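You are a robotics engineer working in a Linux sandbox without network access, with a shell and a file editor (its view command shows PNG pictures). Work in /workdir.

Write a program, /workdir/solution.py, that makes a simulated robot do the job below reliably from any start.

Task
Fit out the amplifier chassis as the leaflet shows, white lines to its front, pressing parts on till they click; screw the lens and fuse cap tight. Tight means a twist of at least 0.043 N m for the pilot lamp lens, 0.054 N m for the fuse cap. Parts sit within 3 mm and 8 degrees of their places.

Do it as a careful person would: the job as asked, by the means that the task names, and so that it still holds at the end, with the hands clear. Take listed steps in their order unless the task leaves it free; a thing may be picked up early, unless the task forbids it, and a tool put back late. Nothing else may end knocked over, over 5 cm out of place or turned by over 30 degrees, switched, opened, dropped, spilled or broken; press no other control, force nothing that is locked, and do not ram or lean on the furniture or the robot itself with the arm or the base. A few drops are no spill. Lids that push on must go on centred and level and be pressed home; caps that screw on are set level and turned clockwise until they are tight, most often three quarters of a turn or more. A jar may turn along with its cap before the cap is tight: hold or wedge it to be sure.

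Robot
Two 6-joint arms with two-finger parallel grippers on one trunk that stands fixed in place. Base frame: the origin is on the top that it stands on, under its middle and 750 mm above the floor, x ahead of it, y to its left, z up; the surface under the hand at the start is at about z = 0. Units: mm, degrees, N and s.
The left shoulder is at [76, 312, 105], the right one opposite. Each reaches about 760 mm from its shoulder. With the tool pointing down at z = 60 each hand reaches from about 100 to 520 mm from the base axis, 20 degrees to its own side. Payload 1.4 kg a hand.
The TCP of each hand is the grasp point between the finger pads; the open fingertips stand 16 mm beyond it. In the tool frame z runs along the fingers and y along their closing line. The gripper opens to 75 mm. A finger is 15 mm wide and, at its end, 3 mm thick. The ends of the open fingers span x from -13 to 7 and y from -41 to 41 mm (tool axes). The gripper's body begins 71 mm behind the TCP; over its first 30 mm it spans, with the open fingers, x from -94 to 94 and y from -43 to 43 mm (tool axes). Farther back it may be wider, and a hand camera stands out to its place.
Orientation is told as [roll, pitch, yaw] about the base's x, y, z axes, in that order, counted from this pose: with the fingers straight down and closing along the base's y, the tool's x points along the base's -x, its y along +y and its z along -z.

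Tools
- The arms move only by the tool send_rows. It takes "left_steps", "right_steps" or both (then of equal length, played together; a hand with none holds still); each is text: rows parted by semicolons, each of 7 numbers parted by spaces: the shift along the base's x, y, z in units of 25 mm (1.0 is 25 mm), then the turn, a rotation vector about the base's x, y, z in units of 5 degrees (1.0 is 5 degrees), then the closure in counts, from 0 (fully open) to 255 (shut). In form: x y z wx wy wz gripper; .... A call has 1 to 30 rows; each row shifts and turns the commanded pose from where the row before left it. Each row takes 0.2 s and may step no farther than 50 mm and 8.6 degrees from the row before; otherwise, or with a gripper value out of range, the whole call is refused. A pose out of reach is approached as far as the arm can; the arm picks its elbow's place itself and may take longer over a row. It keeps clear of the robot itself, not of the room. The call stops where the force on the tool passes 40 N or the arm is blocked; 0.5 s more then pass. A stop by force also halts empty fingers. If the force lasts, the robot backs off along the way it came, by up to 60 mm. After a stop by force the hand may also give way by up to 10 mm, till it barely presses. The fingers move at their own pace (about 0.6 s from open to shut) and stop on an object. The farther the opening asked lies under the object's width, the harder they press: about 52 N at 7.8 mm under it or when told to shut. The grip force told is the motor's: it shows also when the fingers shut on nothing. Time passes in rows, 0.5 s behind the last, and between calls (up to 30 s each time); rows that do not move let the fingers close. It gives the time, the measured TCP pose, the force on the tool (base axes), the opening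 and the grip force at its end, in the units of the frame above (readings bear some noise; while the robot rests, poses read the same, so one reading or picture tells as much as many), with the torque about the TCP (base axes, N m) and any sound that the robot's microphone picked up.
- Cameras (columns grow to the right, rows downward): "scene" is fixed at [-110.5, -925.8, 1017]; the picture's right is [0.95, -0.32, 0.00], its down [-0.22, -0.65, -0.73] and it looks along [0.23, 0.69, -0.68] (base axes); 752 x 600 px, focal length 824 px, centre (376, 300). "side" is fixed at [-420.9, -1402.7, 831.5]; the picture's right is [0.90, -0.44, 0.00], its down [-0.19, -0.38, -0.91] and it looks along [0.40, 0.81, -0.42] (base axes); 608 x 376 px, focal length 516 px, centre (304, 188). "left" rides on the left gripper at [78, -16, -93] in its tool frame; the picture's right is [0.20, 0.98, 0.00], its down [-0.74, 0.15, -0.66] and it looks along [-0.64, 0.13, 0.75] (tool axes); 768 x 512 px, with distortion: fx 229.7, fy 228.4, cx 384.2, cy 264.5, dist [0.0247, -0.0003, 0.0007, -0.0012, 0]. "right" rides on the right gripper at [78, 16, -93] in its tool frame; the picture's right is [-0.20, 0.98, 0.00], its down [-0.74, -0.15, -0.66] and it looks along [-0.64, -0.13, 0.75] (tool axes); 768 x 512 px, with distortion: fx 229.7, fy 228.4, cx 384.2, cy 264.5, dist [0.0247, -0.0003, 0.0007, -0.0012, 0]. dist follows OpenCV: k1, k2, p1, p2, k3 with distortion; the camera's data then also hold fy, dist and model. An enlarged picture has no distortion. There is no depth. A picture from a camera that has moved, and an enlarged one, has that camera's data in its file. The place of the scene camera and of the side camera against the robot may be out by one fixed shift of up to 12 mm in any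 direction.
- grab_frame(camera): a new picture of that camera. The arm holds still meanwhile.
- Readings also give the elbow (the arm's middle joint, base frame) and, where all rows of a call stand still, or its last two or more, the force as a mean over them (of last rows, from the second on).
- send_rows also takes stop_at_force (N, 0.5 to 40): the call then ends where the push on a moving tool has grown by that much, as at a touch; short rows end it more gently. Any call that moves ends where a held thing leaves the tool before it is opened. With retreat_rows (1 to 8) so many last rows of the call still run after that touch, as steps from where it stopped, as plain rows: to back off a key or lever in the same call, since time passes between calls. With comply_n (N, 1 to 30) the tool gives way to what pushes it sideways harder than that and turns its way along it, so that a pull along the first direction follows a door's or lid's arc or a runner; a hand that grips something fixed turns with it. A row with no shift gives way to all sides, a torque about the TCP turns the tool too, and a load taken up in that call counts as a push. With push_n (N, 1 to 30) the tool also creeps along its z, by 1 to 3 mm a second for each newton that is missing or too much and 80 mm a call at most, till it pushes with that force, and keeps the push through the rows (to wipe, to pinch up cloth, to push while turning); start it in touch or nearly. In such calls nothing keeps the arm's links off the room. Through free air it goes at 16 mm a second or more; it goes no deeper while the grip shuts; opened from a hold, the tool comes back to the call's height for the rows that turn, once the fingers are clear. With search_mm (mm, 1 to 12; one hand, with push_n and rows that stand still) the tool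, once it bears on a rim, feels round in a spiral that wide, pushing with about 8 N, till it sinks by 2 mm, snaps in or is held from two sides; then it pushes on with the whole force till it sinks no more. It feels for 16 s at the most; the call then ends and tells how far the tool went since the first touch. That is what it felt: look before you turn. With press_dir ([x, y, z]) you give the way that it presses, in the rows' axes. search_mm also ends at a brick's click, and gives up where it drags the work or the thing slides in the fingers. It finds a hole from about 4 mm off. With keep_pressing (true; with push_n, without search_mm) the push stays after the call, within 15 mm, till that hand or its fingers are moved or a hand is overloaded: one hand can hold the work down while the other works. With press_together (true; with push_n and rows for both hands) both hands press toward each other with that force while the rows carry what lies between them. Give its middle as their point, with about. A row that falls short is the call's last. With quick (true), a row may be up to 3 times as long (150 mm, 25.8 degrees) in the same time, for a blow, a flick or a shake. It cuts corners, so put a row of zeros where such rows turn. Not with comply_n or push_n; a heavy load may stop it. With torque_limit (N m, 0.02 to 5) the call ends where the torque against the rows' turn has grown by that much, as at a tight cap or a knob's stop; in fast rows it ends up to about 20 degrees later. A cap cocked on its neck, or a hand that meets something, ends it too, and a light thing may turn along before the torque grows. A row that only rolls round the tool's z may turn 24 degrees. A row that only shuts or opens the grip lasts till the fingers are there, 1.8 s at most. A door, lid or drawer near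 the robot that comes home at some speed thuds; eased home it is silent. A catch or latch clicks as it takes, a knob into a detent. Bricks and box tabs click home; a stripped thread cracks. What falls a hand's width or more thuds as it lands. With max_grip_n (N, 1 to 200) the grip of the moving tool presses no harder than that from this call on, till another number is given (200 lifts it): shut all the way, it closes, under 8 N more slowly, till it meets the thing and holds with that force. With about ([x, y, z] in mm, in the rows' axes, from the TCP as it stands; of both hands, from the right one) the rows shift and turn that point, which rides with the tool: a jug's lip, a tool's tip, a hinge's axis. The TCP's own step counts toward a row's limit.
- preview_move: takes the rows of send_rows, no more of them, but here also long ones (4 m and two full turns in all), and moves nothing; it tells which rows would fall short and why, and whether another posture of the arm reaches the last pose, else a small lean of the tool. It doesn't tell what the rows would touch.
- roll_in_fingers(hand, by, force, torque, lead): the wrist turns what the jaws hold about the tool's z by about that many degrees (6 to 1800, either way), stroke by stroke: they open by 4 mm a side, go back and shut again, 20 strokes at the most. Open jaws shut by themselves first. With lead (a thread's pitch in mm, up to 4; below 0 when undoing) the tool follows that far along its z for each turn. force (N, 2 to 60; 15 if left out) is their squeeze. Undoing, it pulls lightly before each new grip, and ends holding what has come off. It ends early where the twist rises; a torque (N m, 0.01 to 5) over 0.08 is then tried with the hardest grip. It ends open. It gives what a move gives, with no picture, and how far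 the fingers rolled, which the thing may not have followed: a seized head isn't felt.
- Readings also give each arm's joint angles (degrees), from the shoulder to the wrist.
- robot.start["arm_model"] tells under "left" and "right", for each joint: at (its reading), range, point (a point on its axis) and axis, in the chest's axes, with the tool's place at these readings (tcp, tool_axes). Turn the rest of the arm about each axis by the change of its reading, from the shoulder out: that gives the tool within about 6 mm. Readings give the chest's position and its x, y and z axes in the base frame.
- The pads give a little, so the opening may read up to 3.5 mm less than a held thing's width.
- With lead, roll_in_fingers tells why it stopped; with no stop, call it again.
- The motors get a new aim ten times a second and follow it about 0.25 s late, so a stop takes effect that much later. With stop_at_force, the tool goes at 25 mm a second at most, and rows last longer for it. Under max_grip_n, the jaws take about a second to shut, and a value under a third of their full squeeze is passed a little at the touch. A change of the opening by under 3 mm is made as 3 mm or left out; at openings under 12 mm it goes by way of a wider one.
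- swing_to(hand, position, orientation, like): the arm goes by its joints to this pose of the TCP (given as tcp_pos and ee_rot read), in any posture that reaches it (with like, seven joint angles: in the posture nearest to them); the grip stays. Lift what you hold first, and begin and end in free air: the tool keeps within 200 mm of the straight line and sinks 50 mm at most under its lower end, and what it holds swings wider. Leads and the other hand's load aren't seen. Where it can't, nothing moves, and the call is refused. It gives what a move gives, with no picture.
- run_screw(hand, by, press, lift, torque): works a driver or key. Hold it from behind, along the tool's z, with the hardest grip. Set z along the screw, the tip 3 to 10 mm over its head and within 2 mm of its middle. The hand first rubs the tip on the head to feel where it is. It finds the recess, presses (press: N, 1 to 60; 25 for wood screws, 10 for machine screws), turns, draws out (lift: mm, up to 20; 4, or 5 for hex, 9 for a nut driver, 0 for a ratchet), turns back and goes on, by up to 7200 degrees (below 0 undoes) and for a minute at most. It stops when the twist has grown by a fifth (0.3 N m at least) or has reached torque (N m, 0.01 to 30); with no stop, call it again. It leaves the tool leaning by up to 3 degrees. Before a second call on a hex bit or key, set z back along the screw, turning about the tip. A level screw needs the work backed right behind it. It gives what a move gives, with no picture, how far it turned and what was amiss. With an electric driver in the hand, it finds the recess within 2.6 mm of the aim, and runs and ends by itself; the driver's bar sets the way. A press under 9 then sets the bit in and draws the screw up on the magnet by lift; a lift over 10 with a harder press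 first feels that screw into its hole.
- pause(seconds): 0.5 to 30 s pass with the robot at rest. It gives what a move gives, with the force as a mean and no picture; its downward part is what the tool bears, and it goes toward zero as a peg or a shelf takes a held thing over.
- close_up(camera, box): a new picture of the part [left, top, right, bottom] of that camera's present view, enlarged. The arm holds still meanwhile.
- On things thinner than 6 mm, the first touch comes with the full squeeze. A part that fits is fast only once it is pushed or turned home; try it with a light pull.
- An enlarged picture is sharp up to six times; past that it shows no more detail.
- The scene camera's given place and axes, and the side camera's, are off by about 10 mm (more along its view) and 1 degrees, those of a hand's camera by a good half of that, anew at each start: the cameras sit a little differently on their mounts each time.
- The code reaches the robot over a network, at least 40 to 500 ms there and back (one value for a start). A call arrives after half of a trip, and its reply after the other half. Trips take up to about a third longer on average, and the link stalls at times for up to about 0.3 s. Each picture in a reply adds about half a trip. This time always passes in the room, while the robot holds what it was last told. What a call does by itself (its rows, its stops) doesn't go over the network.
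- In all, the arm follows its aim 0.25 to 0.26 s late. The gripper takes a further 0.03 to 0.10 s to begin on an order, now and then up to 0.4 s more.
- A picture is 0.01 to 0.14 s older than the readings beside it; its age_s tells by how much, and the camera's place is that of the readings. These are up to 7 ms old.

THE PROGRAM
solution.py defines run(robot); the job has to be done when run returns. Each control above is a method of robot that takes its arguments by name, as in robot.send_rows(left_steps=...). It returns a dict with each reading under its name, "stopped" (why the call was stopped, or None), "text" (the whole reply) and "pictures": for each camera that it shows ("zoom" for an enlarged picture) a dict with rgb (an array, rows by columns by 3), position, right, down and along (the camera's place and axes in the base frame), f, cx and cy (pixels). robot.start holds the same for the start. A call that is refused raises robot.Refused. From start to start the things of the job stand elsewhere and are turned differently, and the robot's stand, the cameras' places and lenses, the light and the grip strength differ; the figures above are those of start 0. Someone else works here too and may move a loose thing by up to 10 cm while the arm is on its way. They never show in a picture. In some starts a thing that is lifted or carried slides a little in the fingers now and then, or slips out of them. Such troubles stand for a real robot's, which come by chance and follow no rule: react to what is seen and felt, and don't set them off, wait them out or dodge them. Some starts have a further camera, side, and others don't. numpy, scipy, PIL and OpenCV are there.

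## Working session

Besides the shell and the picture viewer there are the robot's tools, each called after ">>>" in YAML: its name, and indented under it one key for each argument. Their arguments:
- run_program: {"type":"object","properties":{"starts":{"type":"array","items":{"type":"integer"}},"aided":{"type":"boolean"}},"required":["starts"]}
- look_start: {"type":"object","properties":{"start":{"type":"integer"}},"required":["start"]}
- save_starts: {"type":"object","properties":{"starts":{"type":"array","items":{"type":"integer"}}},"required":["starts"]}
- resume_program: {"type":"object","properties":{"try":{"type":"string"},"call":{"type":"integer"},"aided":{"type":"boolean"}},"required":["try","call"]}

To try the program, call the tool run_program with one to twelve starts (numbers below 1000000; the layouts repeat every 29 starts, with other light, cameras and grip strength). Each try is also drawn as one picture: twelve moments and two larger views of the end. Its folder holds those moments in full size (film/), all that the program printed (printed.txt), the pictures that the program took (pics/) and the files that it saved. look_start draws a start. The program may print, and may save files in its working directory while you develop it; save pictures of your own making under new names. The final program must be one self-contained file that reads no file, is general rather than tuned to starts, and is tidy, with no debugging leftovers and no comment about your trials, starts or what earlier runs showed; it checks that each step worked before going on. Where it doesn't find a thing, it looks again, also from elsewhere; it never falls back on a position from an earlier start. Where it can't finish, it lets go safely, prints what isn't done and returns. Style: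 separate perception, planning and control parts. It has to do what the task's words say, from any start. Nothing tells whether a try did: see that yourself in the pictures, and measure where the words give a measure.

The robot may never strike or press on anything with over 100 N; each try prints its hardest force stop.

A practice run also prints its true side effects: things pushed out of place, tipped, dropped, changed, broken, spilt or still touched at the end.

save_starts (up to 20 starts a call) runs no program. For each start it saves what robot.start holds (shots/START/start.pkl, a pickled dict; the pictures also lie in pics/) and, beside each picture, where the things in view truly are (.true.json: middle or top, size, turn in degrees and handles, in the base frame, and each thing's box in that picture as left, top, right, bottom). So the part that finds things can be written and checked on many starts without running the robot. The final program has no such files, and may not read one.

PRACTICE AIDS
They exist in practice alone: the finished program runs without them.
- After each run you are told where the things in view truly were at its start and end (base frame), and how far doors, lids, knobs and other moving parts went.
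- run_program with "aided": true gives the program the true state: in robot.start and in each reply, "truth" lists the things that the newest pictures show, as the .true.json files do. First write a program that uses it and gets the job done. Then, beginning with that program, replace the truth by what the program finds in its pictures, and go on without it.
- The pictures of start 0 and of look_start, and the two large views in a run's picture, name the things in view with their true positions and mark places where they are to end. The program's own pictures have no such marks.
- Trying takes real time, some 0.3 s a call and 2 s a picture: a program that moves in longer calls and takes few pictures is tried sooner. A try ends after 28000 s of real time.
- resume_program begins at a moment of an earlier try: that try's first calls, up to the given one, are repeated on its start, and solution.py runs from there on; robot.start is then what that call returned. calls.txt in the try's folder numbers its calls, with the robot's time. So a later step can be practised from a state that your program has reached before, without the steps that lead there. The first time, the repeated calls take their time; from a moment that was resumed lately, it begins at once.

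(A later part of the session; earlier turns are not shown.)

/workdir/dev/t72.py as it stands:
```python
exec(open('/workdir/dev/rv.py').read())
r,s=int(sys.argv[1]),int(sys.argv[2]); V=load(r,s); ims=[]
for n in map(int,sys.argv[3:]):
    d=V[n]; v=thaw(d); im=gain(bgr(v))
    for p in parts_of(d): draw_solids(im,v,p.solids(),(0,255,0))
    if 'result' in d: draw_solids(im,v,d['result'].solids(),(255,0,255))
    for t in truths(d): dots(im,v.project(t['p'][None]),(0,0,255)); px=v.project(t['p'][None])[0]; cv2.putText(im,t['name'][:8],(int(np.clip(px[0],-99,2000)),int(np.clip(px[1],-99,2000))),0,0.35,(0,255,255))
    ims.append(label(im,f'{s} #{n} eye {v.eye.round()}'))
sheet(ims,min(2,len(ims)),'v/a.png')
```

>>> run_program:
  starts: [261,262,292,293,321]
  aided: true

```text
start 261: the program ran to its end; ended at 992 s after 529 calls; force stops 1, the hardest at 44 N; side effects: none; picture: runs/032_start261/film.png
truly, at the start (base frame, mm): mains fuse middle [217.0, 347.0, 25.0], turned -90.0 degrees; power tube middle [416.0, 348.0, 16.0], turned -5.0 degrees; power tube middle [417.0, 586.0, 16.0], turned -165.0 degrees; rectifier tube middle [275.0, 530.0, 25.0], turned 125.0 degrees; filter capacitor middle [216.0, 414.0, 25.0], turned 41.0 degrees; preamp tube middle [270.0, 452.0, 42.0], turned -90.0 degrees; preamp tube middle [206.0, 528.0, 19.0], turned -173.0 degrees; preamp tube middle [216.0, 473.0, 19.0], turned -31.0 degrees; tube shield middle [227.0, -267.0, 21.0], turned -52.0 degrees; tube shield middle [339.0, -287.0, 41.0], turned -90.0 degrees; tube shield middle [339.0, -339.0, 41.0], turned -90.0 degrees; fuse cap middle [166.0, -270.0, 22.0], turned 172.0 degrees; pilot lamp lens middle [232.0, -184.0, 17.0],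 turned 0.0 degrees; amplifier knob middle [327.0, -145.0, 18.0], turned -45.0 degrees; amplifier knob middle [329.0, -224.0, 18.0], turned -97.0 degrees; amplifier knob middle [276.0, -243.0, 18.0], turned -80.0 degrees
truly, at the end (base frame, mm): mains fuse middle [217.0, 347.0, 25.0], turned -90.0 degrees; power tube middle [314.0, 239.0, 99.0], turned -92.0 degrees; power tube middle [417.0, 586.0, 16.0], turned -165.0 degrees; rectifier tube middle [272.0, 528.0, 25.0], turned -155.0 degrees; filter capacitor middle [216.0, 412.0, 25.0], turned -112.0 degrees; preamp tube middle [270.0, 452.0, 42.0], turned -90.0 degrees; preamp tube middle [201.0, 528.0, 19.0], turned -173.0 degrees; preamp tube middle [220.0, 468.0, 19.0], turned -49.0 degrees; tube shield middle [227.0, -267.0, 21.0], turned -52.0 degrees; tube shield middle [339.0, -287.0, 41.0], turned -90.0 degrees; tube shield middle [339.0, -339.0, 41.0], turned -90.0 degrees; fuse cap middle [166.0, -270.0, 22.0], turned 171.0 degrees; pilot lamp lens middle [232.0, -184.0, 17.0], turned 0.0 degrees; amplifier knob middle [205.0, 266.0, 71.0], turned -90.0 degrees; amplifier knob middle [329.0, -224.0, 18.0], turned -98.0 degrees; amplifier knob middle [276.0, -243.0, 18.0], turned -80.0 degrees
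LEFT [] cpu 86 mem 345 real 2954

start 262: the program ran to its end; ended at 261 s after 196 calls; force stops 0; side effects: none; picture: runs/032_start262/film.png
truly, at the start (base frame, mm): mains fuse middle [217.0, 447.0, 25.0], turned -90.0 degrees; power tube middle [295.0, 509.0, 49.0], turned -126.0 degrees; power tube middle [331.0, 451.0, 51.0], turned -120.0 degrees; rectifier tube middle [288.0, 590.0, 53.0], turned 134.0 degrees; filter capacitor middle [277.0, 728.0, 16.0], turned -87.0 degrees; preamp tube middle [221.0, 623.0, 19.0], turned 156.0 degrees; preamp tube middle [196.0, 553.0, 19.0], turned -146.0 degrees; preamp tube middle [355.0, 695.0, 10.0], turned 80.0 degrees; tube shield middle [334.0, -151.0, 21.0], turned -172.0 degrees; tube shield middle [280.0, -143.0, 21.0], turned -95.0 degrees; tube shield middle [168.0, -179.0, 21.0], turned -9.0 degrees; fuse cap middle [211.0, -68.0, 22.0], turned -177.0 degrees; pilot lamp lens middle [339.0, -84.0, 17.0], turned -90.0 degrees; amplifier knob middle [265.0, -71.0, 18.0], turned -28.0 degrees; amplifier knob middle [224.0, -108.0, 18.0], turned 91.0 degrees; amplifier knob middle [258.0, -193.0, 18.0], turned 93.0 degrees
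truly, at the end (base frame, mm): mains fuse middle [217.0, 447.0, 25.0], turned -90.0 degrees; power tube middle [295.0, 509.0, 49.0], turned -126.0 degrees; power tube middle [312.0, 340.0, 99.0], turned -90.0 degrees; rectifier tube middle [288.0, 590.0, 53.0], turned 134.0 degrees; filter capacitor middle [277.0, 728.0, 16.0], turned -87.0 degrees; preamp tube middle [221.0, 623.0, 19.0], turned 156.0 degrees; preamp tube middle [196.0, 553.0, 19.0], turned -146.0 degrees; preamp tube middle [355.0, 695.0, 10.0], turned 80.0 degrees; tube shield middle [334.0, -151.0, 21.0], turned -172.0 degrees; tube shield middle [280.0, -143.0, 21.0], turned -95.0 degrees; tube shield middle [168.0, -179.0, 21.0], turned -9.0 degrees; fuse cap middle [211.0, -68.0, 22.0], turned -177.0 degrees; pilot lamp lens middle [339.0, -84.0, 17.0], turned -90.0 degrees; amplifier knob middle [265.0, -71.0, 18.0], turned -28.0 degrees; amplifier knob middle [224.0, -108.0, 18.0], turned 91.0 degrees; amplifier knob middle [258.0, -193.0, 18.0], turned 93.0 degrees
LEFT [] cpu 46 mem 343 real 608

start 292: the program ran to its end; ended at 337 s after 213 calls; force stops 0; side effects: none; picture: runs/032_start292/film.png
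truly, at the start (base frame, mm): mains fuse middle [217.0, 347.0, 25.0], turned -90.0 degrees; power tube middle [331.0, 467.0, 51.0], turned -65.0 degrees; power tube middle [296.0, 342.0, 49.0], turned 168.0 degrees; rectifier tube middle [228.0, 401.0, 24.0], turned -39.0 degrees; filter capacitor middle [331.0, 409.0, 46.0], turned -110.0 degrees; preamp tube middle [229.0, 548.0, 19.0], turned -21.0 degrees; preamp tube middle [271.0, 538.0, 19.0], turned -115.0 degrees; preamp tube middle [208.0, 496.0, 19.0], turned 61.0 degrees; tube shield middle [339.0, -235.0, 41.0], turned -90.0 degrees; tube shield middle [231.0, -280.0, 21.0], turned -165.0 degrees; tube shield middle [206.0, -186.0, 21.0], turned 169.0 degrees; fuse cap middle [193.0, -134.0, 22.0], turned -48.0 degrees; pilot lamp lens middle [339.0, -184.0, 17.0], turned -90.0 degrees; amplifier knob middle [276.0, -147.0, 18.0], turned -70.0 degrees; amplifier knob middle [257.0, -197.0, 18.0], turned -62.0 degrees; amplifier knob middle [276.0, -243.0, 18.0], turned -80.0 degrees
truly, at the end (base frame, mm): mains fuse middle [217.0, 347.0, 25.0], turned -90.0 degrees; power tube middle [331.0, 467.0, 51.0], turned -65.0 degrees; power tube middle [296.0, 342.0, 49.0], turned 168.0 degrees; rectifier tube middle [228.0, 401.0, 24.0], turned -33.0 degrees; filter capacitor middle [254.0, 96.0, 95.0], turned -90.0 degrees; preamp tube middle [229.0, 548.0, 19.0], turned -21.0 degrees; preamp tube middle [271.0, 538.0, 19.0], turned -115.0 degrees; preamp tube middle [208.0, 496.0, 19.0], turned 61.0 degrees; tube shield middle [339.0, -235.0, 41.0], turned -90.0 degrees; tube shield middle [231.0, -280.0, 21.0], turned -165.0 degrees; tube shield middle [206.0, -186.0, 21.0], turned 169.0 degrees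; fuse cap middle [193.0, -134.0, 22.0], turned -48.0 degrees; pilot lamp lens middle [339.0, -184.0, 17.0], turned -90.0 degrees; amplifier knob middle [276.0, -147.0, 18.0], turned -70.0 degrees; amplifier knob middle [200.0, 217.0, 71.0], turned -90.0 degrees; amplifier knob middle [276.0, -243.0, 18.0], turned -80.0 degrees
LEFT [] cpu 52 mem 342 real 739

start 293: the program ran to its end; ended at 429 s after 287 calls; force stops 2, the hardest at 42 N; side effects: none; picture: runs/032_start293/film.png
truly, at the start (base frame, mm): mains fuse middle [216.0, 446.0, 25.0], turned -93.0 degrees; power tube middle [388.0, 678.0, 16.0], turned 38.0 degrees; power tube middle [331.0, 451.0, 51.0], turned -120.0 degrees; rectifier tube middle [211.0, 551.0, 25.0], turned 125.0 degrees; filter capacitor middle [220.0, 614.0, 25.0], turned 141.0 degrees; preamp tube middle [282.0, 601.0, 19.0], turned -131.0 degrees; preamp tube middle [299.0, 645.0, 19.0], turned 168.0 degrees; preamp tube middle [225.0, 496.0, 19.0], turned 86.0 degrees; tube shield middle [219.0, -156.0, 21.0], turned -75.0 degrees; tube shield middle [339.0, -187.0, 41.0], turned -90.0 degrees; tube shield middle [351.0, -260.0, 21.0], turned -169.0 degrees; fuse cap middle [184.0, -27.0, 22.0], turned 23.0 degrees; pilot lamp lens middle [321.0, -41.0, 17.0], turned 91.0 degrees; amplifier knob middle [282.0, -73.0, 18.0], turned 143.0 degrees; amplifier knob middle [231.0, -88.0, 18.0], turned 48.0 degrees; amplifier knob middle [276.0, -143.0, 18.0], turned -80.0 degrees
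truly, at the end (base frame, mm): mains fuse middle [218.0, 448.0, 25.0], turned -93.0 degrees; power tube middle [388.0, 678.0, 16.0], turned 38.0 degrees; power tube middle [331.0, 451.0, 51.0], turned -120.0 degrees; rectifier tube middle [211.0, 551.0, 25.0], turned 125.0 degrees; filter capacitor middle [254.0, 197.0, 95.0], turned -94.0 degrees; preamp tube middle [282.0, 601.0, 19.0], turned -131.0 degrees; preamp tube middle [299.0, 645.0, 19.0], turned 168.0 degrees; preamp tube middle [225.0, 496.0, 19.0], turned 86.0 degrees; tube shield middle [219.0, -156.0, 21.0], turned -75.0 degrees; tube shield middle [339.0, -187.0, 41.0], turned -90.0 degrees; tube shield middle [351.0, -260.0, 21.0], turned -170.0 degrees; fuse cap middle [184.0, -27.0, 22.0], turned 22.0 degrees; pilot lamp lens middle [321.0, -41.0, 17.0], turned 91.0 degrees; amplifier knob middle [282.0, -73.0, 18.0], turned 143.0 degrees; amplifier knob middle [200.0, 317.0, 71.0], turned -91.0 degrees; amplifier knob middle [276.0, -143.0, 18.0], turned -80.0 degrees
LEFT [] cpu 56 mem 340 real 1099

start 321: the program ran to its end; ended at 484 s after 307 calls; force stops 0; side effects: none; picture: runs/032_start321/film.png
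truly, at the start (base frame, mm): mains fuse middle [217.0, 347.0, 25.0], turned -90.0 degrees; power tube middle [331.0, 467.0, 51.0], turned -65.0 degrees; power tube middle [296.0, 342.0, 49.0], turned 168.0 degrees; rectifier tube middle [228.0, 401.0, 24.0], turned -39.0 degrees; filter capacitor middle [331.0, 409.0, 46.0], turned -110.0 degrees; preamp tube middle [229.0, 548.0, 19.0], turned -21.0 degrees; preamp tube middle [271.0, 538.0, 19.0], turned -115.0 degrees; preamp tube middle [208.0, 496.0, 19.0], turned 61.0 degrees; tube shield middle [339.0, -235.0, 41.0], turned -90.0 degrees; tube shield middle [231.0, -280.0, 21.0], turned -165.0 degrees; tube shield middle [206.0, -186.0, 21.0], turned 169.0 degrees; fuse cap middle [193.0, -134.0, 22.0], turned -48.0 degrees; pilot lamp lens middle [339.0, -184.0, 17.0], turned -90.0 degrees; amplifier knob middle [276.0, -147.0, 18.0], turned -70.0 degrees; amplifier knob middle [257.0, -197.0, 18.0], turned -62.0 degrees; amplifier knob middle [276.0, -243.0, 18.0], turned -80.0 degrees
truly, at the end (base frame, mm): mains fuse middle [217.0, 347.0, 25.0], turned -90.0 degrees; power tube middle [331.0, 467.0, 51.0], turned -65.0 degrees; power tube middle [296.0, 342.0, 49.0], turned 168.0 degrees; rectifier tube middle [310.0, 116.0, 104.0], turned -91.0 degrees; filter capacitor middle [331.0, 409.0, 46.0], turned -110.0 degrees; preamp tube middle [229.0, 548.0, 19.0], turned -21.0 degrees; preamp tube middle [271.0, 538.0, 19.0], turned -115.0 degrees; preamp tube middle [208.0, 496.0, 19.0], turned 61.0 degrees; tube shield middle [339.0, -235.0, 41.0], turned -90.0 degrees; tube shield middle [231.0, -280.0, 21.0], turned -165.0 degrees; tube shield middle [206.0, -186.0, 21.0], turned 169.0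 degrees; fuse cap middle [193.0, -134.0, 22.0], turned -48.0 degrees; pilot lamp lens middle [339.0, -184.0, 17.0], turned -90.0 degrees; amplifier knob middle [276.0, -147.0, 18.0], turned -70.0 degrees; amplifier knob middle [200.0, 169.0, 71.0], turned -90.0 degrees; amplifier knob middle [200.0, 121.0, 71.0], turned -94.0 degrees
LEFT [] cpu 61 mem 339 real 990
```

```bash
cd /workdir; for s in 261 262 292 293 321; do echo "== $s"; grep "SEAT\|SPOIL\|pull\|inplace\|PRINT\|CLICK\|>.*stop\|press 47" runs/032_start$s/log.txt | cut -c1-190; done
```

```text
== 261
  45    45   inplace #1 cam0.7 True like 0.51 fuse [-42. 247. 25.] t0.0 | err [0. 0. 0.] t0
  82   121 SEAT first power socket power tube cpu 42 mem 345 real 202
 116   174  TAKE left SEAT c3.4 [-94.9 400.1 48.3] t0 lean0 h58 gap28 tool0>0 to [51. 140. 61.] t0
 122   184  TAKE left SEAT c3.6 [-95.1 400.5 47.6] t0 lean0 h58 gap28 tool0>0 to [51. 140. 61.] t0
 135   202   SPOIL
 141   209   press 20 foot[51.8 141.3 59.4] t0.3 F[3.6 0.9 20.5] Mz-0.01 gap27.2 g52 aim[2.9 3.5 -27. ] CLICK
 146   214   inplace #25 cam0.4 True like 0.62 power tub [ 51. 140. 99.3] t0.0 l-169 | err [0. 0. 0.3] t0 dl0
 149   216   inplace #26 cam0.4 True like 0.67 power tub [ 51. 140. 99.3] t0.0 l-169 | err [0. 0. 0.3] t0 dl0
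 152   219   inplace #27 cam0.2 True like 0.55 power tub [ 51. 140. 99.3] t0.0 l-169 | err [0. 0. 0.3] t0 dl0
 155   224   inplace #28 cam0.6 True like 0.70 power tub [ 51. 140. 99.3] t0.0 l-169 | err [0. 0. 0.3] t0 dl0
 160   233   pull True foot[48.4 139.7 62.9] t2.1 F[-3. 1.7 -16.1] Mz0.12 gap27.2 g52 aim[0.4 0.2 17.2]
 161   234   pull True foot[53.3 139. 90. ] t0.2 F[-0.6 -0.1 -1.4] Mz0.01 gap27.2 g52 aim[-2.2 0.2 2.1]
 169   248   press 20 foot[55.7 140.1 59.3] t0.4 F[3.2 -0.5 20.1] Mz0.01 gap27.2 g52 aim[2.7 0.8 -27.1] CLICK
 174   253   inplace #30 cam0.7 True like 0.30 power tub [ 51. 140. 99.3] t0.0 l178 | err [-3. 1. 0.3] t0 dl0
 174   253 SEAT shaft 1 red knob cpu 52 mem 345 real 479
 192   278  TAKE left SEAT c10.9 [-64.8 -244.9 20.9] t0 lean0 h23 gap18 tool0>0 to [-59. 165. 61.] t0
 205   303   SPOIL
 216   339   press 28 foot[-54.7 164.7 60. ] t0.9 F[-0.6 0.8 23.3] Mz0.04 gap17.9 g52 aim[10.6 -11.7 -24.1] CLICK
 221   343   inplace #35 cam0.4 True like 0.27 red knob [-59. 165. 70.] t0.0 l-170 | err [-3. 0. -1.] t0 dl-1
 224   345   inplace #36 cam0.6 True like 0.46 red knob [-59. 165. 70.] t0.0 l-169 | err [-3. 0. -1.] t0 dl0
 227   349   inplace #37 cam1.4 True like 0.62 red knob [-59. 165. 70.] t0.0 l-169 | err [-3. 0. -1.] t0 dl0
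 230   354   inplace #38 cam0.2 True like 0.26 red knob [-59. 165. 70.] t0.0 l-168 | err [-3. 0. -1.] t0 dl1
 235   363   pull True foot[-59.5 166.1 62.4] t0.7 F[-0.5 2. -18.4] Mz0.03 gap17.9 g52 aim[-1.1 -2. 17.6]
 236   364   pull True foot[-58.9 164.7 72.5] t1.3 F[0.3 -0.2 -18.2] Mz0.02 gap17.9 g52 aim[-1.9 -0.4 19.5]
 253   411   pull True foot[-59. 164.8 78. ] t0.1 F[-0.3 -0.5 -0.7] Mz0.03 gap17.9 g52 aim[-0.1 0.2 1. ]
 253   411 PRINT red knob: the red knob does not go onto the shaft 1
 267   428  TAKE left SEAT c7.0 [-97. 400.9 17.7] t0 lean0 h23 gap18 tool0>0 to [-59. 165. 61.] t0
 290   483   pull True foot[-60.9 163.1 76. ] t0.3 F[0.3 -0.2 -0.4] Mz0.04 gap17.9 g52 aim[1.9 2. 3. ]
 308   530   pull True foot[-58. 165.7 78.6] t0.2 F[0.2 -0.5 0. ] Mz0.02 gap17.9 g52 aim[-1. -0.6 0.4]
 308   530 PRINT red knob: the red knob does not go onto the shaft 1
 321   548  TAKE left SEAT c8.6 [-95.6 400.3 16.8] t0 lean0 h24 gap18 tool0>0 to [-59. 165. 61.] t0
 343   603   pull True foot[-60.4 163.9 77.3] t0.4 F[-0.5 -0.4 -0.3] Mz-0.03 gap17.9 g52 aim[1.3 1.1 1.7]
 359   647   pull True foot[-58.8 164.5 77.2] t0.5 F[-0.2 1.4 -0.5] Mz-0.02 gap17.9 g52 aim[-0.3 0.7 1.8]
 359   647 PRINT red knob: the red knob does not go onto the shaft 1
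 373   667  TAKE left SEAT c9.4 [-94.3 399.8 17. ] t0 lean0 h23 gap18 tool0>0 to [-59. 165. 61.] t0
 397   724   pull True foot[-61.5 165. 77.8] t0.4 F[-0.3 -0.1 -1.5] Mz0.04 gap17.9 g52 aim[2.3 0. 1.2]
 414   758    > stopped in row 2 (left hand): the force on the tool passed its limit at 44 N (the readings are from after the stop); the commanded pose is now the measured one
 419   763   pull True foot[-68. 163.2 72.1] t2.7 F[-1.2 1.2 -1.1] Mz-0.02 gap17.9 g52 aim[8.1 1.5 6.9]
 419   763 PRINT red knob: the red knob does not go onto the shaft 1
 433   781  TAKE left SEAT c8.5 [-95.2 400. 18.5] t0 lean0 h24 gap18 tool0>0 to [-59. 165. 61.] t0
 455   838   pull True foot[-61.7 164.5 77.6] t0.7 F[-0.3 -0.7 -0.6] Mz0.05 gap17.9 g52 aim[2.4 0.4 1.4]
 470   881   pull True foot[-60.1 165.2 77.9] t0.4 F[0.3 1.2 -0.9] Mz-0.02 gap17.9 g52 aim[1.2 -0.3 1.1]
 470   881 PRINT red knob: the red knob does not go onto the shaft 1
 483   896  TAKE left SEAT c7.8 [-94. 401. 17.2] t0 lean0 h23 gap18 tool0>0 to [-59. 165. 61.] t0
 508   951   pull True foot[-59.8 165.5 76.7] t0.7 F[0.8 -0.1 -0.7] Mz0.03 gap17.9 g52 aim[0.6 -0.8 2.3]
 523   984   press 28 foot[-54.8 167.4 59.5] t1.0 F[-1.5 -0.5 24.1] Mz-0.04 gap17.9 g52 aim[12.6 10.8 -24. ] CLICK
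 528   988   inplace #65 unplaced cam0.0 True like 0.24 red knob [-59. 165. 70.] t0.0 l179 | err [-5. -1. -1.] t0 dl-1
 529   992 PRINT LEFT [] cpu 86 mem 345 real 2954
== 262
  45    48   inplace #1 cam0.4 True like 0.53 fuse [-42. 247. 25.] t0.0
  82   109 SEAT first power socket power tube cpu 39 mem 343 real 192
  82   109  TAKE left SEAT c4.4 [72. 251. 51.6] t0 lean12 h57 gap28 tool12>12 to [51. 140. 61.] t0
  93   123   SPOIL
 102   133   press 35 foot[49.1 138.8 54.9] t0.7 F[2.8 2.6 35. ] Mz-0.09 gap27.2 g59 aim[-34.8 -5.6 -45.5] CLICK
 107   138   inplace #19 cam0.1 True like 0.68 power tub [ 51. 140. 99.3] t0.0 l169 | err [0. 0. 0.3] t0 dl-0
 110   139   inplace #20 cam0.2 True like 0.63 power tub [ 51. 140. 99.3] t0.0 l169 | err [0. 0. 0.3] t0 dl-0
 113   143   inplace #21 cam0.3 True like 0.62 power tub [ 51. 140. 99.3] t0.0 l169 | err [0. 0. 0.3] t0 dl-0
 116   148   inplace #22 cam0.5 True like 0.64 power tub [ 51. 140. 99.3] t0.0 l169 | err [0. 0. 0.3] t0 dl-0
 121   158   pull True foot[47.7 139. 61.7] t1.9 F[-5.8 -3.7 -15.9] Mz0.06 gap27.4 g59 aim[0.3 -0.8 18.6]
 122   159   pull True foot[49.1 139.7 86.8] t1.1 F[-0.3 0.3 0.9] Mz0.01 gap27.4 g59 aim[-0.4 -1.4 5.6]
 133   170   press 28 foot[48.5 141. 56.2] t0.6 F[1.3 -2.2 25.1] Mz0.11 gap27.4 g59 aim[-20.4 -5.9 -33.5] CLICK
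 138   175   inplace #24 cam0.5 True like 0.65 power tub [ 51. 140. 99.3] t0.0 l-179 | err [0. 0. 0.3] t0 dl1
 138   175 SEAT shaft 1 red knob cpu 42 mem 343 real 366
 138   175  TAKE left SEAT c5.9 [-91.8 -292. 19. ] t0 lean0 h23 gap18 tool0>0 to [-59. 165. 61.] t0
 151   196   SPOIL
 156   203   press 28 foot[-58.1 166.7 59.1] t0.1 F[-1.3 -1.8 28.2] Mz-0.04 gap17.9 g59 aim[21.7 16.7 -24.2] CLICK
 161   207   inplace #27 cam0.4 True like 0.83 red knob [-59. 165. 70.] t0.0 l169
 164   210   inplace #28 cam0.4 True like 0.68 red knob [-59. 165. 70.] t0.0 l169
 167   213   inplace #29 cam0.5 True like 0.60 red knob [-59. 165. 70.] t0.0 l168
 170   217   inplace #30 cam0.6 True like 0.81 red knob [-59. 165. 70.] t0.0 l169
 175   223   pull True foot[-57.5 163.2 62. ] t0.8 F[-0.5 -2.6 -18.4] Mz-0.15 gap17.9 g59 aim[-0.6 0.9 17.7]
 176   225   pull True foot[-58.3 162.6 88. ] t0.7 F[0.5 -0.2 -1. ] Mz-0.01 gap17.9 g59 aim[0.2 1.6 3.7]
 190   255   press 28 foot[-55.9 168.4 59. ] t0.7 F[-2.2 -0.9 23.6] Mz-0.07 gap17.9 g59 aim[15.7 16.6 -24.4] CLICK
 195   259   inplace #32 cam1.4 True like 0.67 red knob [-59. 165. 70.] t0.0 l-180
 196   261 PRINT LEFT [] cpu 46 mem 343 real 608
== 292
  45    52   inplace #1 cam0.2 True like 0.37 fuse [-42. 247. 25.] t0.0 | err [0. 0. 0.] t0
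  82   132 SEAT capacitor socket capacitor cpu 40 mem 342 real 219
  82   132  TAKE left SEAT c2.7 [71.9 309.2 46.9] t0 lean0 h55 gap32 tool0>0 to [-5. -4. 61.] t0
  93   148   SPOIL
 100   158   press 20 foot[-5.3 -4.1 59.5] t1.0 F[0.4 -0.2 14.9] Mz-0.01 gap30.7 g52 aim[-4.6 17.6 -26. ] CLICK
 105   163   inplace #19 cam0.1 True like 0.93 capacitor [-5. -4. 94.7] t0.0 l169 | err [ 0. 0. -0.3] t1 dl-1
 108   166   inplace #20 cam0.2 True like 0.93 capacitor [-5. -4. 94.7] t0.0 l169 | err [ 0. 0. -0.3] t1 dl-1
 111   171   inplace #21 cam0.3 True like 0.75 capacitor [-5. -4. 94.7] t0.0 l169 | err [ 0. 0. -0.3] t1 dl-1
 114   176   inplace #22 cam0.5 True like 0.86 capacitor [-5. -4. 94.7] t0.0 l169 | err [ 0. 0. -0.3] t1 dl-1
 119   185   pull True foot[-5.6 -3.1 62.2] t1.3 F[-2.1 -0.2 -12.1] Mz0.02 gap30.8 g52 aim[0. 0.1 18.6]
 120   187   pull True foot[-4.1 -4.5 81.1] t1.2 F[-0.2 -0.7 -1.1] Mz0.00 gap30.8 g52 aim[-1.4 1.4 11.7]
 131   204   press 20 foot[-6.4 -2.5 59.8] t1.0 F[0.2 0.5 13.6] Mz-0.02 gap30.7 g52 aim[-4.2 18.9 -26.3] CLICK
 136   209   inplace #24 cam0.1 True like 0.86 capacitor [-5. -4. 94.7] t0.0 l180 | err [ 0. 1. -0.3] t1 dl-0
 136   209 SEAT shaft 2 black knob cpu 43 mem 342 real 468
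 155   243  TAKE left SEAT c5.5 [-18.5 -79.3 68.5] t0 lean0 h23 gap18 tool0>0 to [-59. 117. 61.] t0
 170   278   SPOIL
 175   286   press 20 foot[-59. 118.1 60.7] t0.3 F[-2.9 0.4 18. ] Mz0.04 gap17.6 g52 aim[10.8 -0.4 -18.1] CLICK
 180   290   inplace #29 cam0.5 True like 0.85 black kno [-59. 117. 70.] t0.0 l170 | err [ 0. 0. -1.] t0 dl1
 183   293   inplace #30 cam0.3 True like 0.75 black kno [-59. 117. 70.] t0.0 l169 | err [ 0. 0. -1.] t0 dl0
 186   298   inplace #31 cam0.1 True like 0.86 black kno [-59. 117. 70.] t0.0 l169 | err [ 0. 0. -1.] t0 dl0
 189   304   inplace #32 cam0.9 True like 0.83 black kno [-59. 117. 70.] t0.0 l170 | err [ 0. 0. -1.] t0 dl1
 194   313   pull True foot[-60.1 117.1 61.7] t0.8 F[-2.8 -0.4 -18. ] Mz0.03 gap17.6 g52 aim[1.6 -0.4 16.6]
 195   314   pull True foot[-57.9 116.9 87.5] t0.2 F[-0.1 -0.3 0.3] Mz0.01 gap17.6 g53 aim[-0.4 -0.3 2.8]
 207   329   press 28 foot[-58.6 118.4 58.1] t0.5 F[-1.1 -0.3 25.6] Mz-0.06 gap17.6 g52 aim[12.7 3.7 -25. ] CLICK
 212   333   inplace #34 cam0.5 True like 0.86 black kno [-59. 117. 70.] t0.0 l180 | err [ 0. 0. -1.] t0 dl-0
 213   337 PRINT LEFT [] cpu 52 mem 342 real 739
== 293
  46    59   inplace #1 cam0.6 True like -0.07 fuse [-42. 247. 25.] t0.0
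  83   124 SEAT capacitor socket capacitor cpu 42 mem 340 real 214
 100   148  TAKE left SEAT c3.6 [-64.5 431.4 44.3] t1 lean0 h55 gap32 tool1>0 to [-5. -4. 61.] t0
 146   219  TAKE left SEAT c3.4 [-79.1 416.1 42.5] t0 lean0 h41 gap32 tool0>0 to [-5. -4. 61.] t0
 152   228  TAKE left SEAT c3.5 [-79.6 416.5 42.4] t0 lean0 h48 gap32 tool0>0 to [-5. -4. 61.] t0
 163   244   SPOIL
 176   288    > stopped in row 3 (left hand): the force on the tool passed its limit at 41 N (the readings are from after the stop); the commanded pose is now the measured one
 191   304    > stopped in row 3 (left hand): the force on the tool passed its limit at 42 N (the readings are from after the stop); the commanded pose is now the measured one
 200   312   inplace #34 cam0.2 True like 0.75 capacitor [-5. -4. 94.7] t0.0 l-158 | err [ 0. 0. -0.3] t0 dl1
 203   314   inplace #35 cam0.1 True like 0.82 capacitor [-5. -4. 94.7] t0.0 l-158 | err [ 0. 0. -0.3] t0 dl1
 206   317   inplace #36 cam0.1 True like 0.85 capacitor [-5. -4. 94.7] t0.0 l-158 | err [ 0. 0. -0.3] t0 dl1
 209   322   inplace #37 cam0.3 True like 0.87 capacitor [-5. -4. 94.7] t0.0 l-158 | err [ 0. 0. -0.3] t0 dl1
 214   330   pull True foot[-5.6 -2.2 62.3] t1.3 F[-1.3 -0.9 -11.5] Mz-0.05 gap30.6 g51 aim[1.1 2. 16.7]
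 215   331   pull True foot[-5.5 -2. 64.3] t2.5 F[-2.7 0.9 -20.3] Mz-0.01 gap30.6 g51 aim[-0.1 2.3 26.7]
 216   332   pull True foot[-4.5 -2.3 100.5] t0.5 F[-1.5 0.3 -1.8] Mz0.01 gap30.6 g51 aim[0.6 1.7 2.5]
 228   345   press 28 foot[-4.6 -4.2 59.5] t0.2 F[0. 0.3 23.5] Mz0.00 gap30.6 g51 aim[3.5 -2.3 -29.8] CLICK
 233   349   inplace #39 cam0.5 True like 0.63 capacitor [-5. -4. 94.7] t0.0 l176 | err [ 0. -1. -0.3] t1 dl0
 233   349 SEAT shaft 2 black knob cpu 51 mem 340 real 880
 233   349  TAKE left SEAT c8.1 [-27.9 -288.1 18.9] t0 lean0 h23 gap18 tool0>0 to [-59. 117. 61.] t0
 245   373   SPOIL
 253   384   press 20 foot[-58.8 119.3 60. ] t0.8 F[-1.8 -0.6 19.8] Mz0.01 gap17.7 g51 aim[10.3 12.2 -17.1] CLICK
 258   388   inplace #42 cam0.4 True like 0.87 black kno [-59. 117. 70.] t0.0 l-167 | err [ 0. 0. -1.] t0 dl-0
 261   391   inplace #43 cam0.4 True like 0.72 black kno [-59. 117. 70.] t0.0 l-167 | err [ 0. 0. -1.] t0 dl-0
 264   395   inplace #44 cam0.3 True like 0.84 black kno [-59. 117. 70.] t0.0 l-167 | err [ 0. 0. -1.] t0 dl0
 267   401   inplace #45 cam0.6 True like 0.78 black kno [-59. 117. 70.] t0.0 l-167 | err [ 0. 0. -1.] t0 dl0
 272   408   pull True foot[-61.1 116.8 62.4] t1.2 F[-0.9 -2.6 -19.3] Mz-0.02 gap17.7 g51 aim[0.4 -0.2 16.9]
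 273   409   pull True foot[-59.5 117.7 88.8] t0.2 F[-0.2 -0.7 0.3] Mz0.02 gap17.7 g51 aim[-0.9 -1. 2.4]
 281   423   press 20 foot[-58.7 118.6 60.4] t0.5 F[-2.2 0. 18.2] Mz-0.12 gap17.7 g51 aim[14.4 11.5 -17. ] CLICK
 286   427   inplace #47 cam0.3 True like 0.86 black kno [-59. 117. 70.] t0.0 l179 | err [ 0. 0. -1.] t0 dl-0
 287   429 PRINT LEFT [] cpu 56 mem 340 real 1099
== 321
  45    52   inplace #1 cam0.3 True like 0.40 fuse [-42. 247. 25.] t0.0 | err [0. 0. 0.] t0
  82   139 SEAT rectifier socket rectifier cpu 41 mem 339 real 217
 116   190  TAKE left SEAT c4.4 [-170. 491.1 45. ] t1 lean12 h60 gap28 tool11>12 to [51. 16. 61.] t0
 122   200  TAKE left SEAT c4.5 [-169.6 492. 43.7] t0 lean12 h67 gap28 tool12>12 to [51. 16. 61.] t0
 133   219   SPOIL
 138   226   press 20 foot[48.9 17. 59.5] t1.1 F[0.6 -2.3 19.1] Mz0.08 gap27.0 g52 aim[-24.2 18.6 -33.6] CLICK
 143   232   inplace #25 cam0.2 True like 0.58 rectifier [ 51. 16. 104.1] t0.0 l-168 | err [0. 0. 0.1] t0 dl1
 146   235   inplace #26 cam0.6 True like 0.61 rectifier [ 51. 16. 104.1] t0.0 l-168 | err [0. 0. 0.1] t0 dl1
 149   239   inplace #27 cam0.2 True like 0.48 rectifier [ 51. 16. 104.1] t0.0 l-168 | err [0. 0. 0.1] t0 dl1
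 152   244   inplace #28 cam0.3 True like 0.54 rectifier [ 51. 16. 104.1] t0.0 l-168 | err [0. 0. 0.1] t0 dl1
 157   254   pull True foot[49.6 17.9 62.2] t1.9 F[-0.7 1.2 -10.6] Mz-0.03 gap27.0 g52 aim[0.1 -0.8 18.7]
 158   256   pull True foot[50.7 16.3 79.9] t1.7 F[0.8 0.5 -0.7] Mz0.01 gap27.0 g52 aim[-0.9 0.6 13. ]
 168   268   press 20 foot[49.7 15. 59. ] t0.5 F[2. -2.4 19.7] Mz-0.06 gap27.0 g52 aim[-20.8 16.5 -32.5] CLICK
 173   274   inplace #30 cam0.2 True like 0.51 rectifier [ 51. 16. 104.1] t0.0 l180 | err [0. 0. 0.1] t0 dl1
 173   274 SEAT shaft 3 black knob cpu 49 mem 339 real 506
 191   308  TAKE left SEAT c5.5 [-20.2 -79. 69.7] t0 lean0 h23 gap18 tool0>0 to [-59. 69. 61.] t0
 206   341   SPOIL
 210   348   press 20 foot[-59.5 71. 59.7] t0.7 F[1. -1.6 19.3] Mz-0.06 gap17.5 g52 aim[-5.1 16.9 -20.8] CLICK
 215   352   inplace #35 cam0.3 True like 0.85 black kno [-59. 69. 70.] t0.0 l-168 | err [ 0. 0. -1.] t0 dl-0
 218   355   inplace #36 cam0.3 True like 0.77 black kno [-59. 69. 70.] t0.0 l-169 | err [ 0. 0. -1.] t0 dl-1
 221   360   inplace #37 cam0.5 True like 0.86 black kno [-59. 69. 70.] t0.0 l-168 | err [ 0. 0. -1.] t0 dl0
 224   366   inplace #38 cam0.4 True like 0.84 black kno [-59. 69. 70.] t0.0 l-168 | err [ 0. 0. -1.] t0 dl-0
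 230   375   pull True foot[-60.3 71.1 62.1] t1.1 F[-1.5 -0.2 -17.1] Mz0.04 gap17.5 g52 aim[1. -0.9 17.5]
 231   377   pull True foot[-59.8 70. 89. ] t0.7 F[1. -0.5 -0.1] Mz-0.02 gap17.5 g52 aim[0.8 0. 2.5]
 243   390   press 20 foot[-59.4 69.9 59.9] t0.3 F[0.9 -1.4 19.8] Mz-0.05 gap17.5 g52 aim[-2.6 14.6 -20.8] CLICK
 248   395   inplace #40 cam0.2 True like 0.83 black kno [-59. 69. 70.] t0.0 l-180 | err [ 0. 0. -1.] t0 dl0
 248   395 SEAT shaft 4 black knob cpu 58 mem 339 real 759
 248   395  TAKE right SEAT c8.9 [17.3 -342.9 19. ] t0 lean12 h22 gap18 tool12>12 to [-59. 21. 61.] t0
 260   417   SPOIL
 266   427   press 20 foot[-59.7 20.4 58.9] t0.4 F[0.7 -0.2 20.7] Mz0.02 gap18.0 g52 aim[-6.3 -22.8 -56.3] CLICK
 271   432   inplace #43 cam0.4 True like 0.85 black kno [-59. 21. 70.] t0.0 l-170 | err [ 0. 0. -1.] t0 dl-0
 274   436   inplace #44 cam0.3 True like 0.81 black kno [-59. 21. 70.] t0.0 l-171 | err [ 0. 0. -1.] t0 dl-1
 277   439   inplace #45 cam0.4 True like 0.80 black kno [-59. 21. 70.] t0.0 l-171 | err [ 0. 0. -1.] t0 dl-1
 280   444   inplace #46 cam0.9 True like 0.83 black kno [-59. 21. 70.] t0.0 l-170 | err [ 0. 0. -1.] t0 dl0
 286   452   pull True foot[-57.7 20.4 61.2] t1.3 F[-1. -2.2 -8.8] Mz0.07 gap18.0 g52 aim[-0.6 0.1 18.4]
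 287   454   pull True foot[-57.4 19.9 61.5] t2.8 F[-2.3 -5. -11.8] Mz0.09 gap18.0 g52 aim[-1.2 0.1 30. ]
 288   456   pull True foot[-57.4 19.1 62.7] t4.1 F[-1.9 -4.3 -15.9] Mz0.09 gap18.0 g52 aim[-1.2 0.4 40.9]
 289   457   pull True foot[-56.9 18.6 63.8] t5.5 F[-0.5 -5.3 -19.7] Mz0.11 gap18.0 g52 aim[-1.7 0.3 51.7]
 290   458   pull True foot[-56.9 23.2 122.1] t0.4 F[1. 2.1 0.1] Mz0.05 gap18.0 g52 aim[-1.1 -2.3 5.6]
 301   472   press 20 foot[-59.4 20.3 58.3] t0.4 F[0.9 0.9 19.3] Mz-0.09 gap18.0 g52 aim[-7.4 -22.2 -55.9] CLICK
 306   477   inplace #48 cam0.3 True like 0.85 black kno [-59. 21. 70.] t0.0 l177 | err [ 0. 0. -1.] t0 dl1
 307   484 PRINT LEFT [] cpu 61 mem 339 real 990
```

```bash
cd /workdir; awk '$1>=83 && $1<=200' runs/032_start293/log.txt | cut -c1-200; grep -h inplace runs/0{29,30,31}_start*/log.txt | grep -v "fuse \[-42" | grep -o "err \[[^]]*\]" | tr -d '[]' | awk '{ if ($2*$2+$3*$3>2.1) print }' | sort | uniq -c
```

```text
  83   124 SURVEY right [0.2 0.2 0.4 2.9 1.3 -0.7] leaflet [114.2 -2.8 -0.5] missing {} cpu 42 mem 340 real 214
  83   124      shield [ -39.7 -355.7 21.9] t90.0 | err [0.3 0.3 0.9] t90 sc214
  83   124      red knob [ -44.9 -411.9 18.6] t0.0 l14 sc104
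  83   124      red knob [ 23.3 -273. 19.2] t0.0 l53 | err [ 0.3 -0. 1.2] t0 dl0 sc101
  83   124      black kno [ 17.4 -390.7 18.5] t0.0 l-140 | err [0.4 0.3 0.5] t0 dl0 sc94
  83   124      black kno [ 17.5 -342.4 18.4] t0.0 l-170 | err [0.5 0.6 0.4] t0 dl0 sc88
  83   124      black kno [ -27.9 -288.1 18.9] t0.0 l-43 | err [ 0.1 -0.1 0.9] t0 dl-1 sc92
  83   124      shield [ 80.4 -386.3 41.1] t0.0 | err [0.4 0.7 0.1] t0 sc73
  83   124      fuse cap [ -74.9 -227.1 22.2] t0.0 | err [ 0.1 -0.1 0.2] t0 sc71
  83   124      pilot lam [ 61.8 -241.4 19. ] t0.0 | err [-0.2 -0.4 2. ] t0 sc69
  83   124      shield [ 92.8 -459.8 21.3] t90.0 | err [0.8 0.2 0.3] t90 sc105
  83   124 SEAT capacitor socket capacitor cpu 42 mem 340 real 214
  83   124  TAKE left park c19.9 [-38.7 414.5 25. ] t90 lean50 h38 gap32 tool41>50 to [-65. 430. 9.] t0
  86   127   again #17 unplaced cam0.0 True moved 1.0 like 0.89 capacitor [-39.3 413.6 25.3] t90.0 l-39 | err [-0.3 -0.4 0.3] t90
  89   131     settle 1.4/0.5 > 1.4/0.5 in 0
  90   132   grip moved [0.2 1.6 0.6] foot[-18.2 439.9 25.3] t90.0 F[-0.7 -0.6 0.2] Mz0.00 gap30.8 g51 aim[-0.2 -0.5 0.3]
  91   134   taken foot[-13.6 437.4 44.5] t88.9 F[-0.4 0.4 -0.6] Mz-0.01 gap30.8 g51 aim[0.1 2.5 5.5]
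  94   140   inhand #18 cam0.4  by [0.7 -0.9 -1.2] like 0.95 capacitor [-63.5 429.8 57. ] t1.5 l103? | err [ 0.5 -0.2 1. ] t2 dl-13
  95   142     glide 1 foot[-65.4 431.1 10.2] t0.5 F[-0.3 0.5 0.5] Mz0.04 gap30.8 g51 aim[0.8 -1.1 -1.1]
  96   143     glide 1 foot[-64.4 431.6 10.3] t0.8 F[0.7 -1.2 1.6] Mz0.00 gap30.8 g52 aim[-0.2 -1.4 -5.3]
  97   144     glide 1 foot[-64.1 431.6 10.6] t0.7 F[0. 0.4 -1.1] Mz-0.03 gap30.8 g51 aim[-0.5 -1.4 -0.6]
  97   144   touch_down None
  99   146   release foot[-64.1 431.6 10.6] t0.7 F[0. 0.4 -1.1] Mz-0.03 gap30.8 g51 aim[-0.5 -1.4 -0.6] moved [0.3 -0.3 0.9]
 100   148  TAKE left SEAT c3.6 [-64.5 431.4 44.3] t1 lean0 h55 gap32 tool1>0 to [-5. -4. 61.] t0
 104   157   again #19 cam0.2 True moved 2.0 like 1.29 capacitor [-64. 432.6 42.7] t0.0 l66? | err [ 1. -0.4 -0.3] t0 dl-50
 107   165   again #20 cam0.7 True moved 1.0 like 1.09 capacitor [-65. 432.8 42.9] t0.0 l144? | err [-0. -0.2 -0.1] t0 dl28
 110   169   again #21 cam0.3 True moved 0.8 like 1.09 capacitor [-64.2 433. 42.7] t0.0 l123? | err [ 0.8 -0. -0.3] t0 dl7
 113   172   again #22 cam0.1 True moved 0.7 like 1.01 capacitor [-64.9 433. 42.4] t0.0 l123? | err [ 0.1 0. -0.6] t0 dl7
 116   175   again #23 cam0.5 True moved 0.5 like 1.17 capacitor [-64.8 432.9 42.9] t0.0 l131? | err [ 0.2 -0.1 -0.1] t0 dl15
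 119   181   again #24 cam0.3 True moved 1.0 like 1.21 capacitor [-63.9 432.6 43. ] t0.0 l78? | err [ 1.1 -0.4 0. ] t0 dl-38
 122   183   again #25 cam0.2 True moved 0.5 like 1.15 capacitor [-63.9 432.8 42.6] t0.0 l77? | err [ 1.1 -0.2 -0.4] t0 dl-39
 125   187   again #26 cam0.1 True moved 0.6 like 1.01 capacitor [-64.4 433. 42.4] t0.0 l78? | err [ 0.6 -0. -0.6] t0 dl-38
 128   190   again #27 cam0.5 True moved 0.6 like 1.16 capacitor [-64.7 432.9 42.9] t0.0 l111? | err [ 0.3 -0.1 -0.1] t0 dl-5
 128   190   replan
 128   190  TAKE left park c16.7 [-64.7 432.9 42.9] t0 lean0 h34 gap32 tool0>0 to [-80. 415. 9.] t0
 131   197   again #28 cam0.1 True moved 0.9 like 1.30 capacitor [-64. 432.5 42.5] t0.0 l83? | err [ 1. -0.5 -0.5] t0 dl-33
 136   204   grip moved [-0. 0.2 0.2] foot[-64. 432.5 8.8] t0.0 F[-1. -0.9 -0.6] Mz0.03 gap30.4 g51 aim[-0.2 -0.6 0.9]
 137   205   taken foot[-63.7 432. 27.6] t0.7 F[0.6 -0.3 -0.5] Mz0.01 gap30.4 g51 aim[-0.3 0.7 6.1]
 140   210   inhand #29 cam0.1  by [1.3 -1.2 -0.5] like 1.05 capacitor [-78.2 412.6 60.2] t1.2 l-159? | err [-1.2 1.6 -0.8] t1 dl-44
 141   212     glide 1 foot[-80.5 416.6 9.3] t0.1 F[0. 0. -0.4] Mz0.00 gap30.4 g51 aim[0.3 -1.4 -0.3]
 142   214     glide 1 foot[-80.1 417.1 8. ] t0.3 F[0.5 -0.4 1.8] Mz-0.02 gap30.4 g50 aim[0.2 -2. -3. ]
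 143   214     glide 1 foot[-79. 416.3 8.8] t0.3 F[0.9 1.1 -0.5] Mz-0.02 gap30.4 g51 aim[-0.8 -1.2 -1. ]
 143   214   touch_down None
 145   216   release foot[-79. 416.3 8.8] t0.3 F[0.9 1.1 -0.5] Mz-0.02 gap30.4 g51 aim[-0.8 -1.2 -1. ] moved [-1.2 0.6 -0.3]
 146   219  TAKE left SEAT c3.4 [-79.1 416.1 42.5] t0 lean0 h41 gap32 tool0>0 to [-5. -4. 61.] t0
 149   224   again #30 cam0.1 True moved 0.5 like 1.30 capacitor [-78.9 416.4 42.8] t0.0 l-99? | err [ 1.1 0.4 -0.2] t0 dl16
 152   228   again #31 cam0.4 True moved 0.8 like 0.81 capacitor [-79.6 416.5 42.4] t0.0 l-116 | err [ 0.4 0.5 -0.6] t0 dl-1
 152   228   replan
 152   228  TAKE left SEAT c3.5 [-79.6 416.5 42.4] t0 lean0 h48 gap32 tool0>0 to [-5. -4. 61.] t0
 155   230   again #32 cam0.5 True moved 1.1 like 1.08 capacitor [-78.6 416.4 42.2] t0.0 l-116 | err [ 1.4 0.4 -0.8] t0 dl-1
 159   236   grip moved [-0.8 0.4 -0.1] foot[-78.6 416.4 8.5] t0.0 F[0.2 1.7 1.8] Mz-0.04 gap30.8 g51 aim[0.5 -1. -0.5]
 160   237   taken foot[-79. 417. 29.5] t0.7 F[-0.1 -1.3 -0.9] Mz0.03 gap30.8 g51 aim[-0.4 -0.3 4. ]
 163   244   inhand #33 cam0.3  by [-0.9 -3.9 0.3] like 0.68 capacitor [ -5.4 -7.2 114.8] t0.4 l173 | err [-0.4 -3.2 -0.2] t1 dl-9
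 163   244   SPOIL
 166   248     glide 1 foot[-4.9 -4.1 72.7] t0.6 F[0.9 -1.7 4.9] Mz-0.01 gap30.8 g51 aim[0.3 -0.2 -6.6]
 167   254     rub 1.5 foot[-6.3 -4.1 72.2] t0.1 F[0.7 -1.5 5. ] Mz0.03 gap30.8 g51 aim[4.1 0. -6.5]
 168   260     rub 1.5 foot[-3.3 -2.6 72.3] t0.4 F[1.5 0.5 7.5] Mz0.00 gap30.8 g51 aim[1.5 -1.6 -6.7]
 169   267     rub 0.7 foot[-3. -5.5 72.3] t0.6 F[1.5 0.6 7.1] Mz-0.03 gap30.8 g51 aim[1.2 1.1 -6.6]
 170   274     rub 2.5 foot[-4.8 -2.1 72.4] t0.5 F[0.5 0. 4.2] Mz-0.02 gap30.8 g51 aim[3. -2. -6.7]
 171   280     rub 1.0 foot[-3.6 -7. 69.9] t0.4 F[0.7 -1.3 3.4] Mz0.04 gap30.8 g51 aim[1.8 2.8 -4.2]
 171   280   slip_past True
 172   282   press 12 foot[-3.2 -7. 66.3] t0.5 F[0.5 -0.9 8.5] Mz0.02 gap30.8 g52 aim[4.3 2.6 -11.4] 
 173   283   press 20 foot[-3.2 -6.8 64.5] t0.5 F[0.2 0.1 18.6] Mz-0.01 gap30.8 g51 aim[7.3 3. -23.3] 
 174   284   press 28 foot[-3.2 -6.5 59.4] t0.4 F[0.3 -0.1 22.5] Mz-0.01 gap30.6 g51 aim[9.9 3.3 -30.2] 
 175   286   press 35 foot[-4.9 -5.8 55.9] t0.1 F[0.9 -0.1 30.6] Mz0.03 gap30.6 g52 aim[12.7 3.5 -40.3] 
 176   288    > stopped in row 3 (left hand): the force on the tool passed its limit at 41 N (the readings are from after the stop); the commanded pose is now the measured one
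 177   289   press 41 foot[-3.1 -7.5 60.2] t1.4 F[0.4 0.4 3.8] Mz-0.03 gap30.6 g51 aim[-0.2 -0.1 -0. ] 
 179   291     glide 1 foot[-4.4 -6. 60.8] t0.2 F[-1.1 0.9 -3.2] Mz-0.02 gap30.6 g50 aim[-0.6 1.8 7.4]
 180   292     glide 1 foot[-4.6 -5.8 61. ] t0.3 F[-2.4 1. -6.2] Mz0.00 gap30.6 g51 aim[-0.6 1.6 12.2]
 181   293     glide 1 foot[-3.2 -6.7 60.5] t0.4 F[2.6 -2. 6.3] Mz-0.03 gap30.6 g51 aim[-1.6 2.3 -0.2]
 181   293   is_stuck True
 182   294   release foot[-3.2 -6.7 60.5] t0.4 F[2.6 -2. 6.3] Mz-0.03 gap30.6 g51 aim[-1.6 2.3 -0.2] moved [-4.2 2.5 -5.1]
 185   297     settle 5.7/1.1 > 2.0/0.5 in 3
 186   298   grip moved [-0.6 -1.5 -0.4] foot[-3.2 -6.7 60.5] t0.4 F[-0.6 -1. 0.2] Mz-0.02 gap30.8 g51 aim[-0.6 1.6 -1.2]
 187   299   press 12 foot[-1.4 -2.2 60.1] t0.3 F[-0.4 0.2 12.5] Mz0.03 gap30.8 g51 aim[3.3 1. -15.8] 
 188   300   press 20 foot[-1.3 -2.2 59.7] t0.3 F[-2.3 -0.9 17.7] Mz-0.03 gap30.8 g51 aim[5.9 1. -25.8] 
 189   302   press 28 foot[-2.2 -3. 58.9] t0.3 F[-0.1 -0.4 25. ] Mz-0.03 gap30.6 g51 aim[9. 2. -35.4] 
 190   303   press 35 foot[-3.7 -1.5 55.4] t0.6 F[-0.5 -0.6 29.9] Mz0.02 gap30.6 g51 aim[11.3 1. -41.6] 
 191   304    > stopped in row 3 (left hand): the force on the tool passed its limit at 42 N (the readings are from after the stop); the commanded pose is now the measured one
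 192   305   press 41 foot[-2.8 -3.6 59.8] t0.5 F[0.3 0.8 3.5] Mz0.03 gap30.6 g51 aim[-0.3 -0. 0.1] 
 194   307     glide 1 foot[-3.6 -2.2 60.4] t0.3 F[-1.6 -0.7 -0.2] Mz0.04 gap30.6 g51 aim[0.3 1.6 6.3]
 195   308     glide 1 foot[-3.9 -2.2 60.6] t0.4 F[-1.9 0.9 -2.3] Mz0.04 gap30.6 g52 aim[0.5 1.6 11.1]
 196   309     glide 1 foot[-2.7 -3.2 60.3] t0.1 F[1.4 -0.7 6.4] Mz0.00 gap30.6 g51 aim[-0.4 2.6 -1.6]
 196   309   is_stuck True
 197   310   release foot[-2.7 -3.2 60.3] t0.1 F[1.4 -0.7 6.4] Mz0.00 gap30.6 g51 aim[-0.4 2.6 -1.6] moved [-2.8 3.6 -5.4]
 200   312   inplace #34 cam0.2 True like 0.75 capacitor [-5. -4. 94.7] t0.0 l-158 | err [ 0. 0. -0.3] t0 dl1
```

```bash
cd /workdir; timeout 100 python dev/t72.py 32 293 33 38 && echo ok; grep -h "inhand" runs/0{29,30,31,32}_start*/log.txt | grep "t[0-9]\.[0-9] l" | grep -v "?" | grep -o "\(power\|recti\|capac\|black\|red\).*" | awk '{print $1, $NF}' | sort | uniq -c | awk '{gsub("dl","",$3); if ($3>3||$3<-3) print}'
```

```text
ok
16 black -0
27 black -1
17 black -2
8 black 4
1 black 6
      2 black l-118
      1 black l-120
      1 black l-174
      3 black l-177
      1 black l-178
      2 black l-180
      1 black l-63
      1 black l-86
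      1 black l-92
      2 black l-93
      1 black l106
      1 black l175
      2 black l177
      3 black l178
      1 black l179
10 capacitor -0
13 capacitor -1
1 capacitor -11
7 capacitor -2
18 power -0
14 power -1
4 power -2
4 rectifier -0
10 rectifier -1
11 red -0
15 red -1
8 red -2
      1 red l-106
      1 red l-115
      2 red l-12
      1 red l-120
      1 red l-147
      1 red l-15
      1 red l-152
      1 red l-167
      1 red l-172
      1 red l-174
      2 red l-177
      6 red l-178
      2 red l-179
      3 red l-180
      1 red l-4
      1 red l-60
      1 red l-75
      1 red l-89
      1 red l105
      1 red l117
      1 red l136
      1 red l147
      1 red l150
      4 red l177
      4 red l178
      4 red l179
      7 red l180
      1 red l20
      1 red l55
      1 red l62
```

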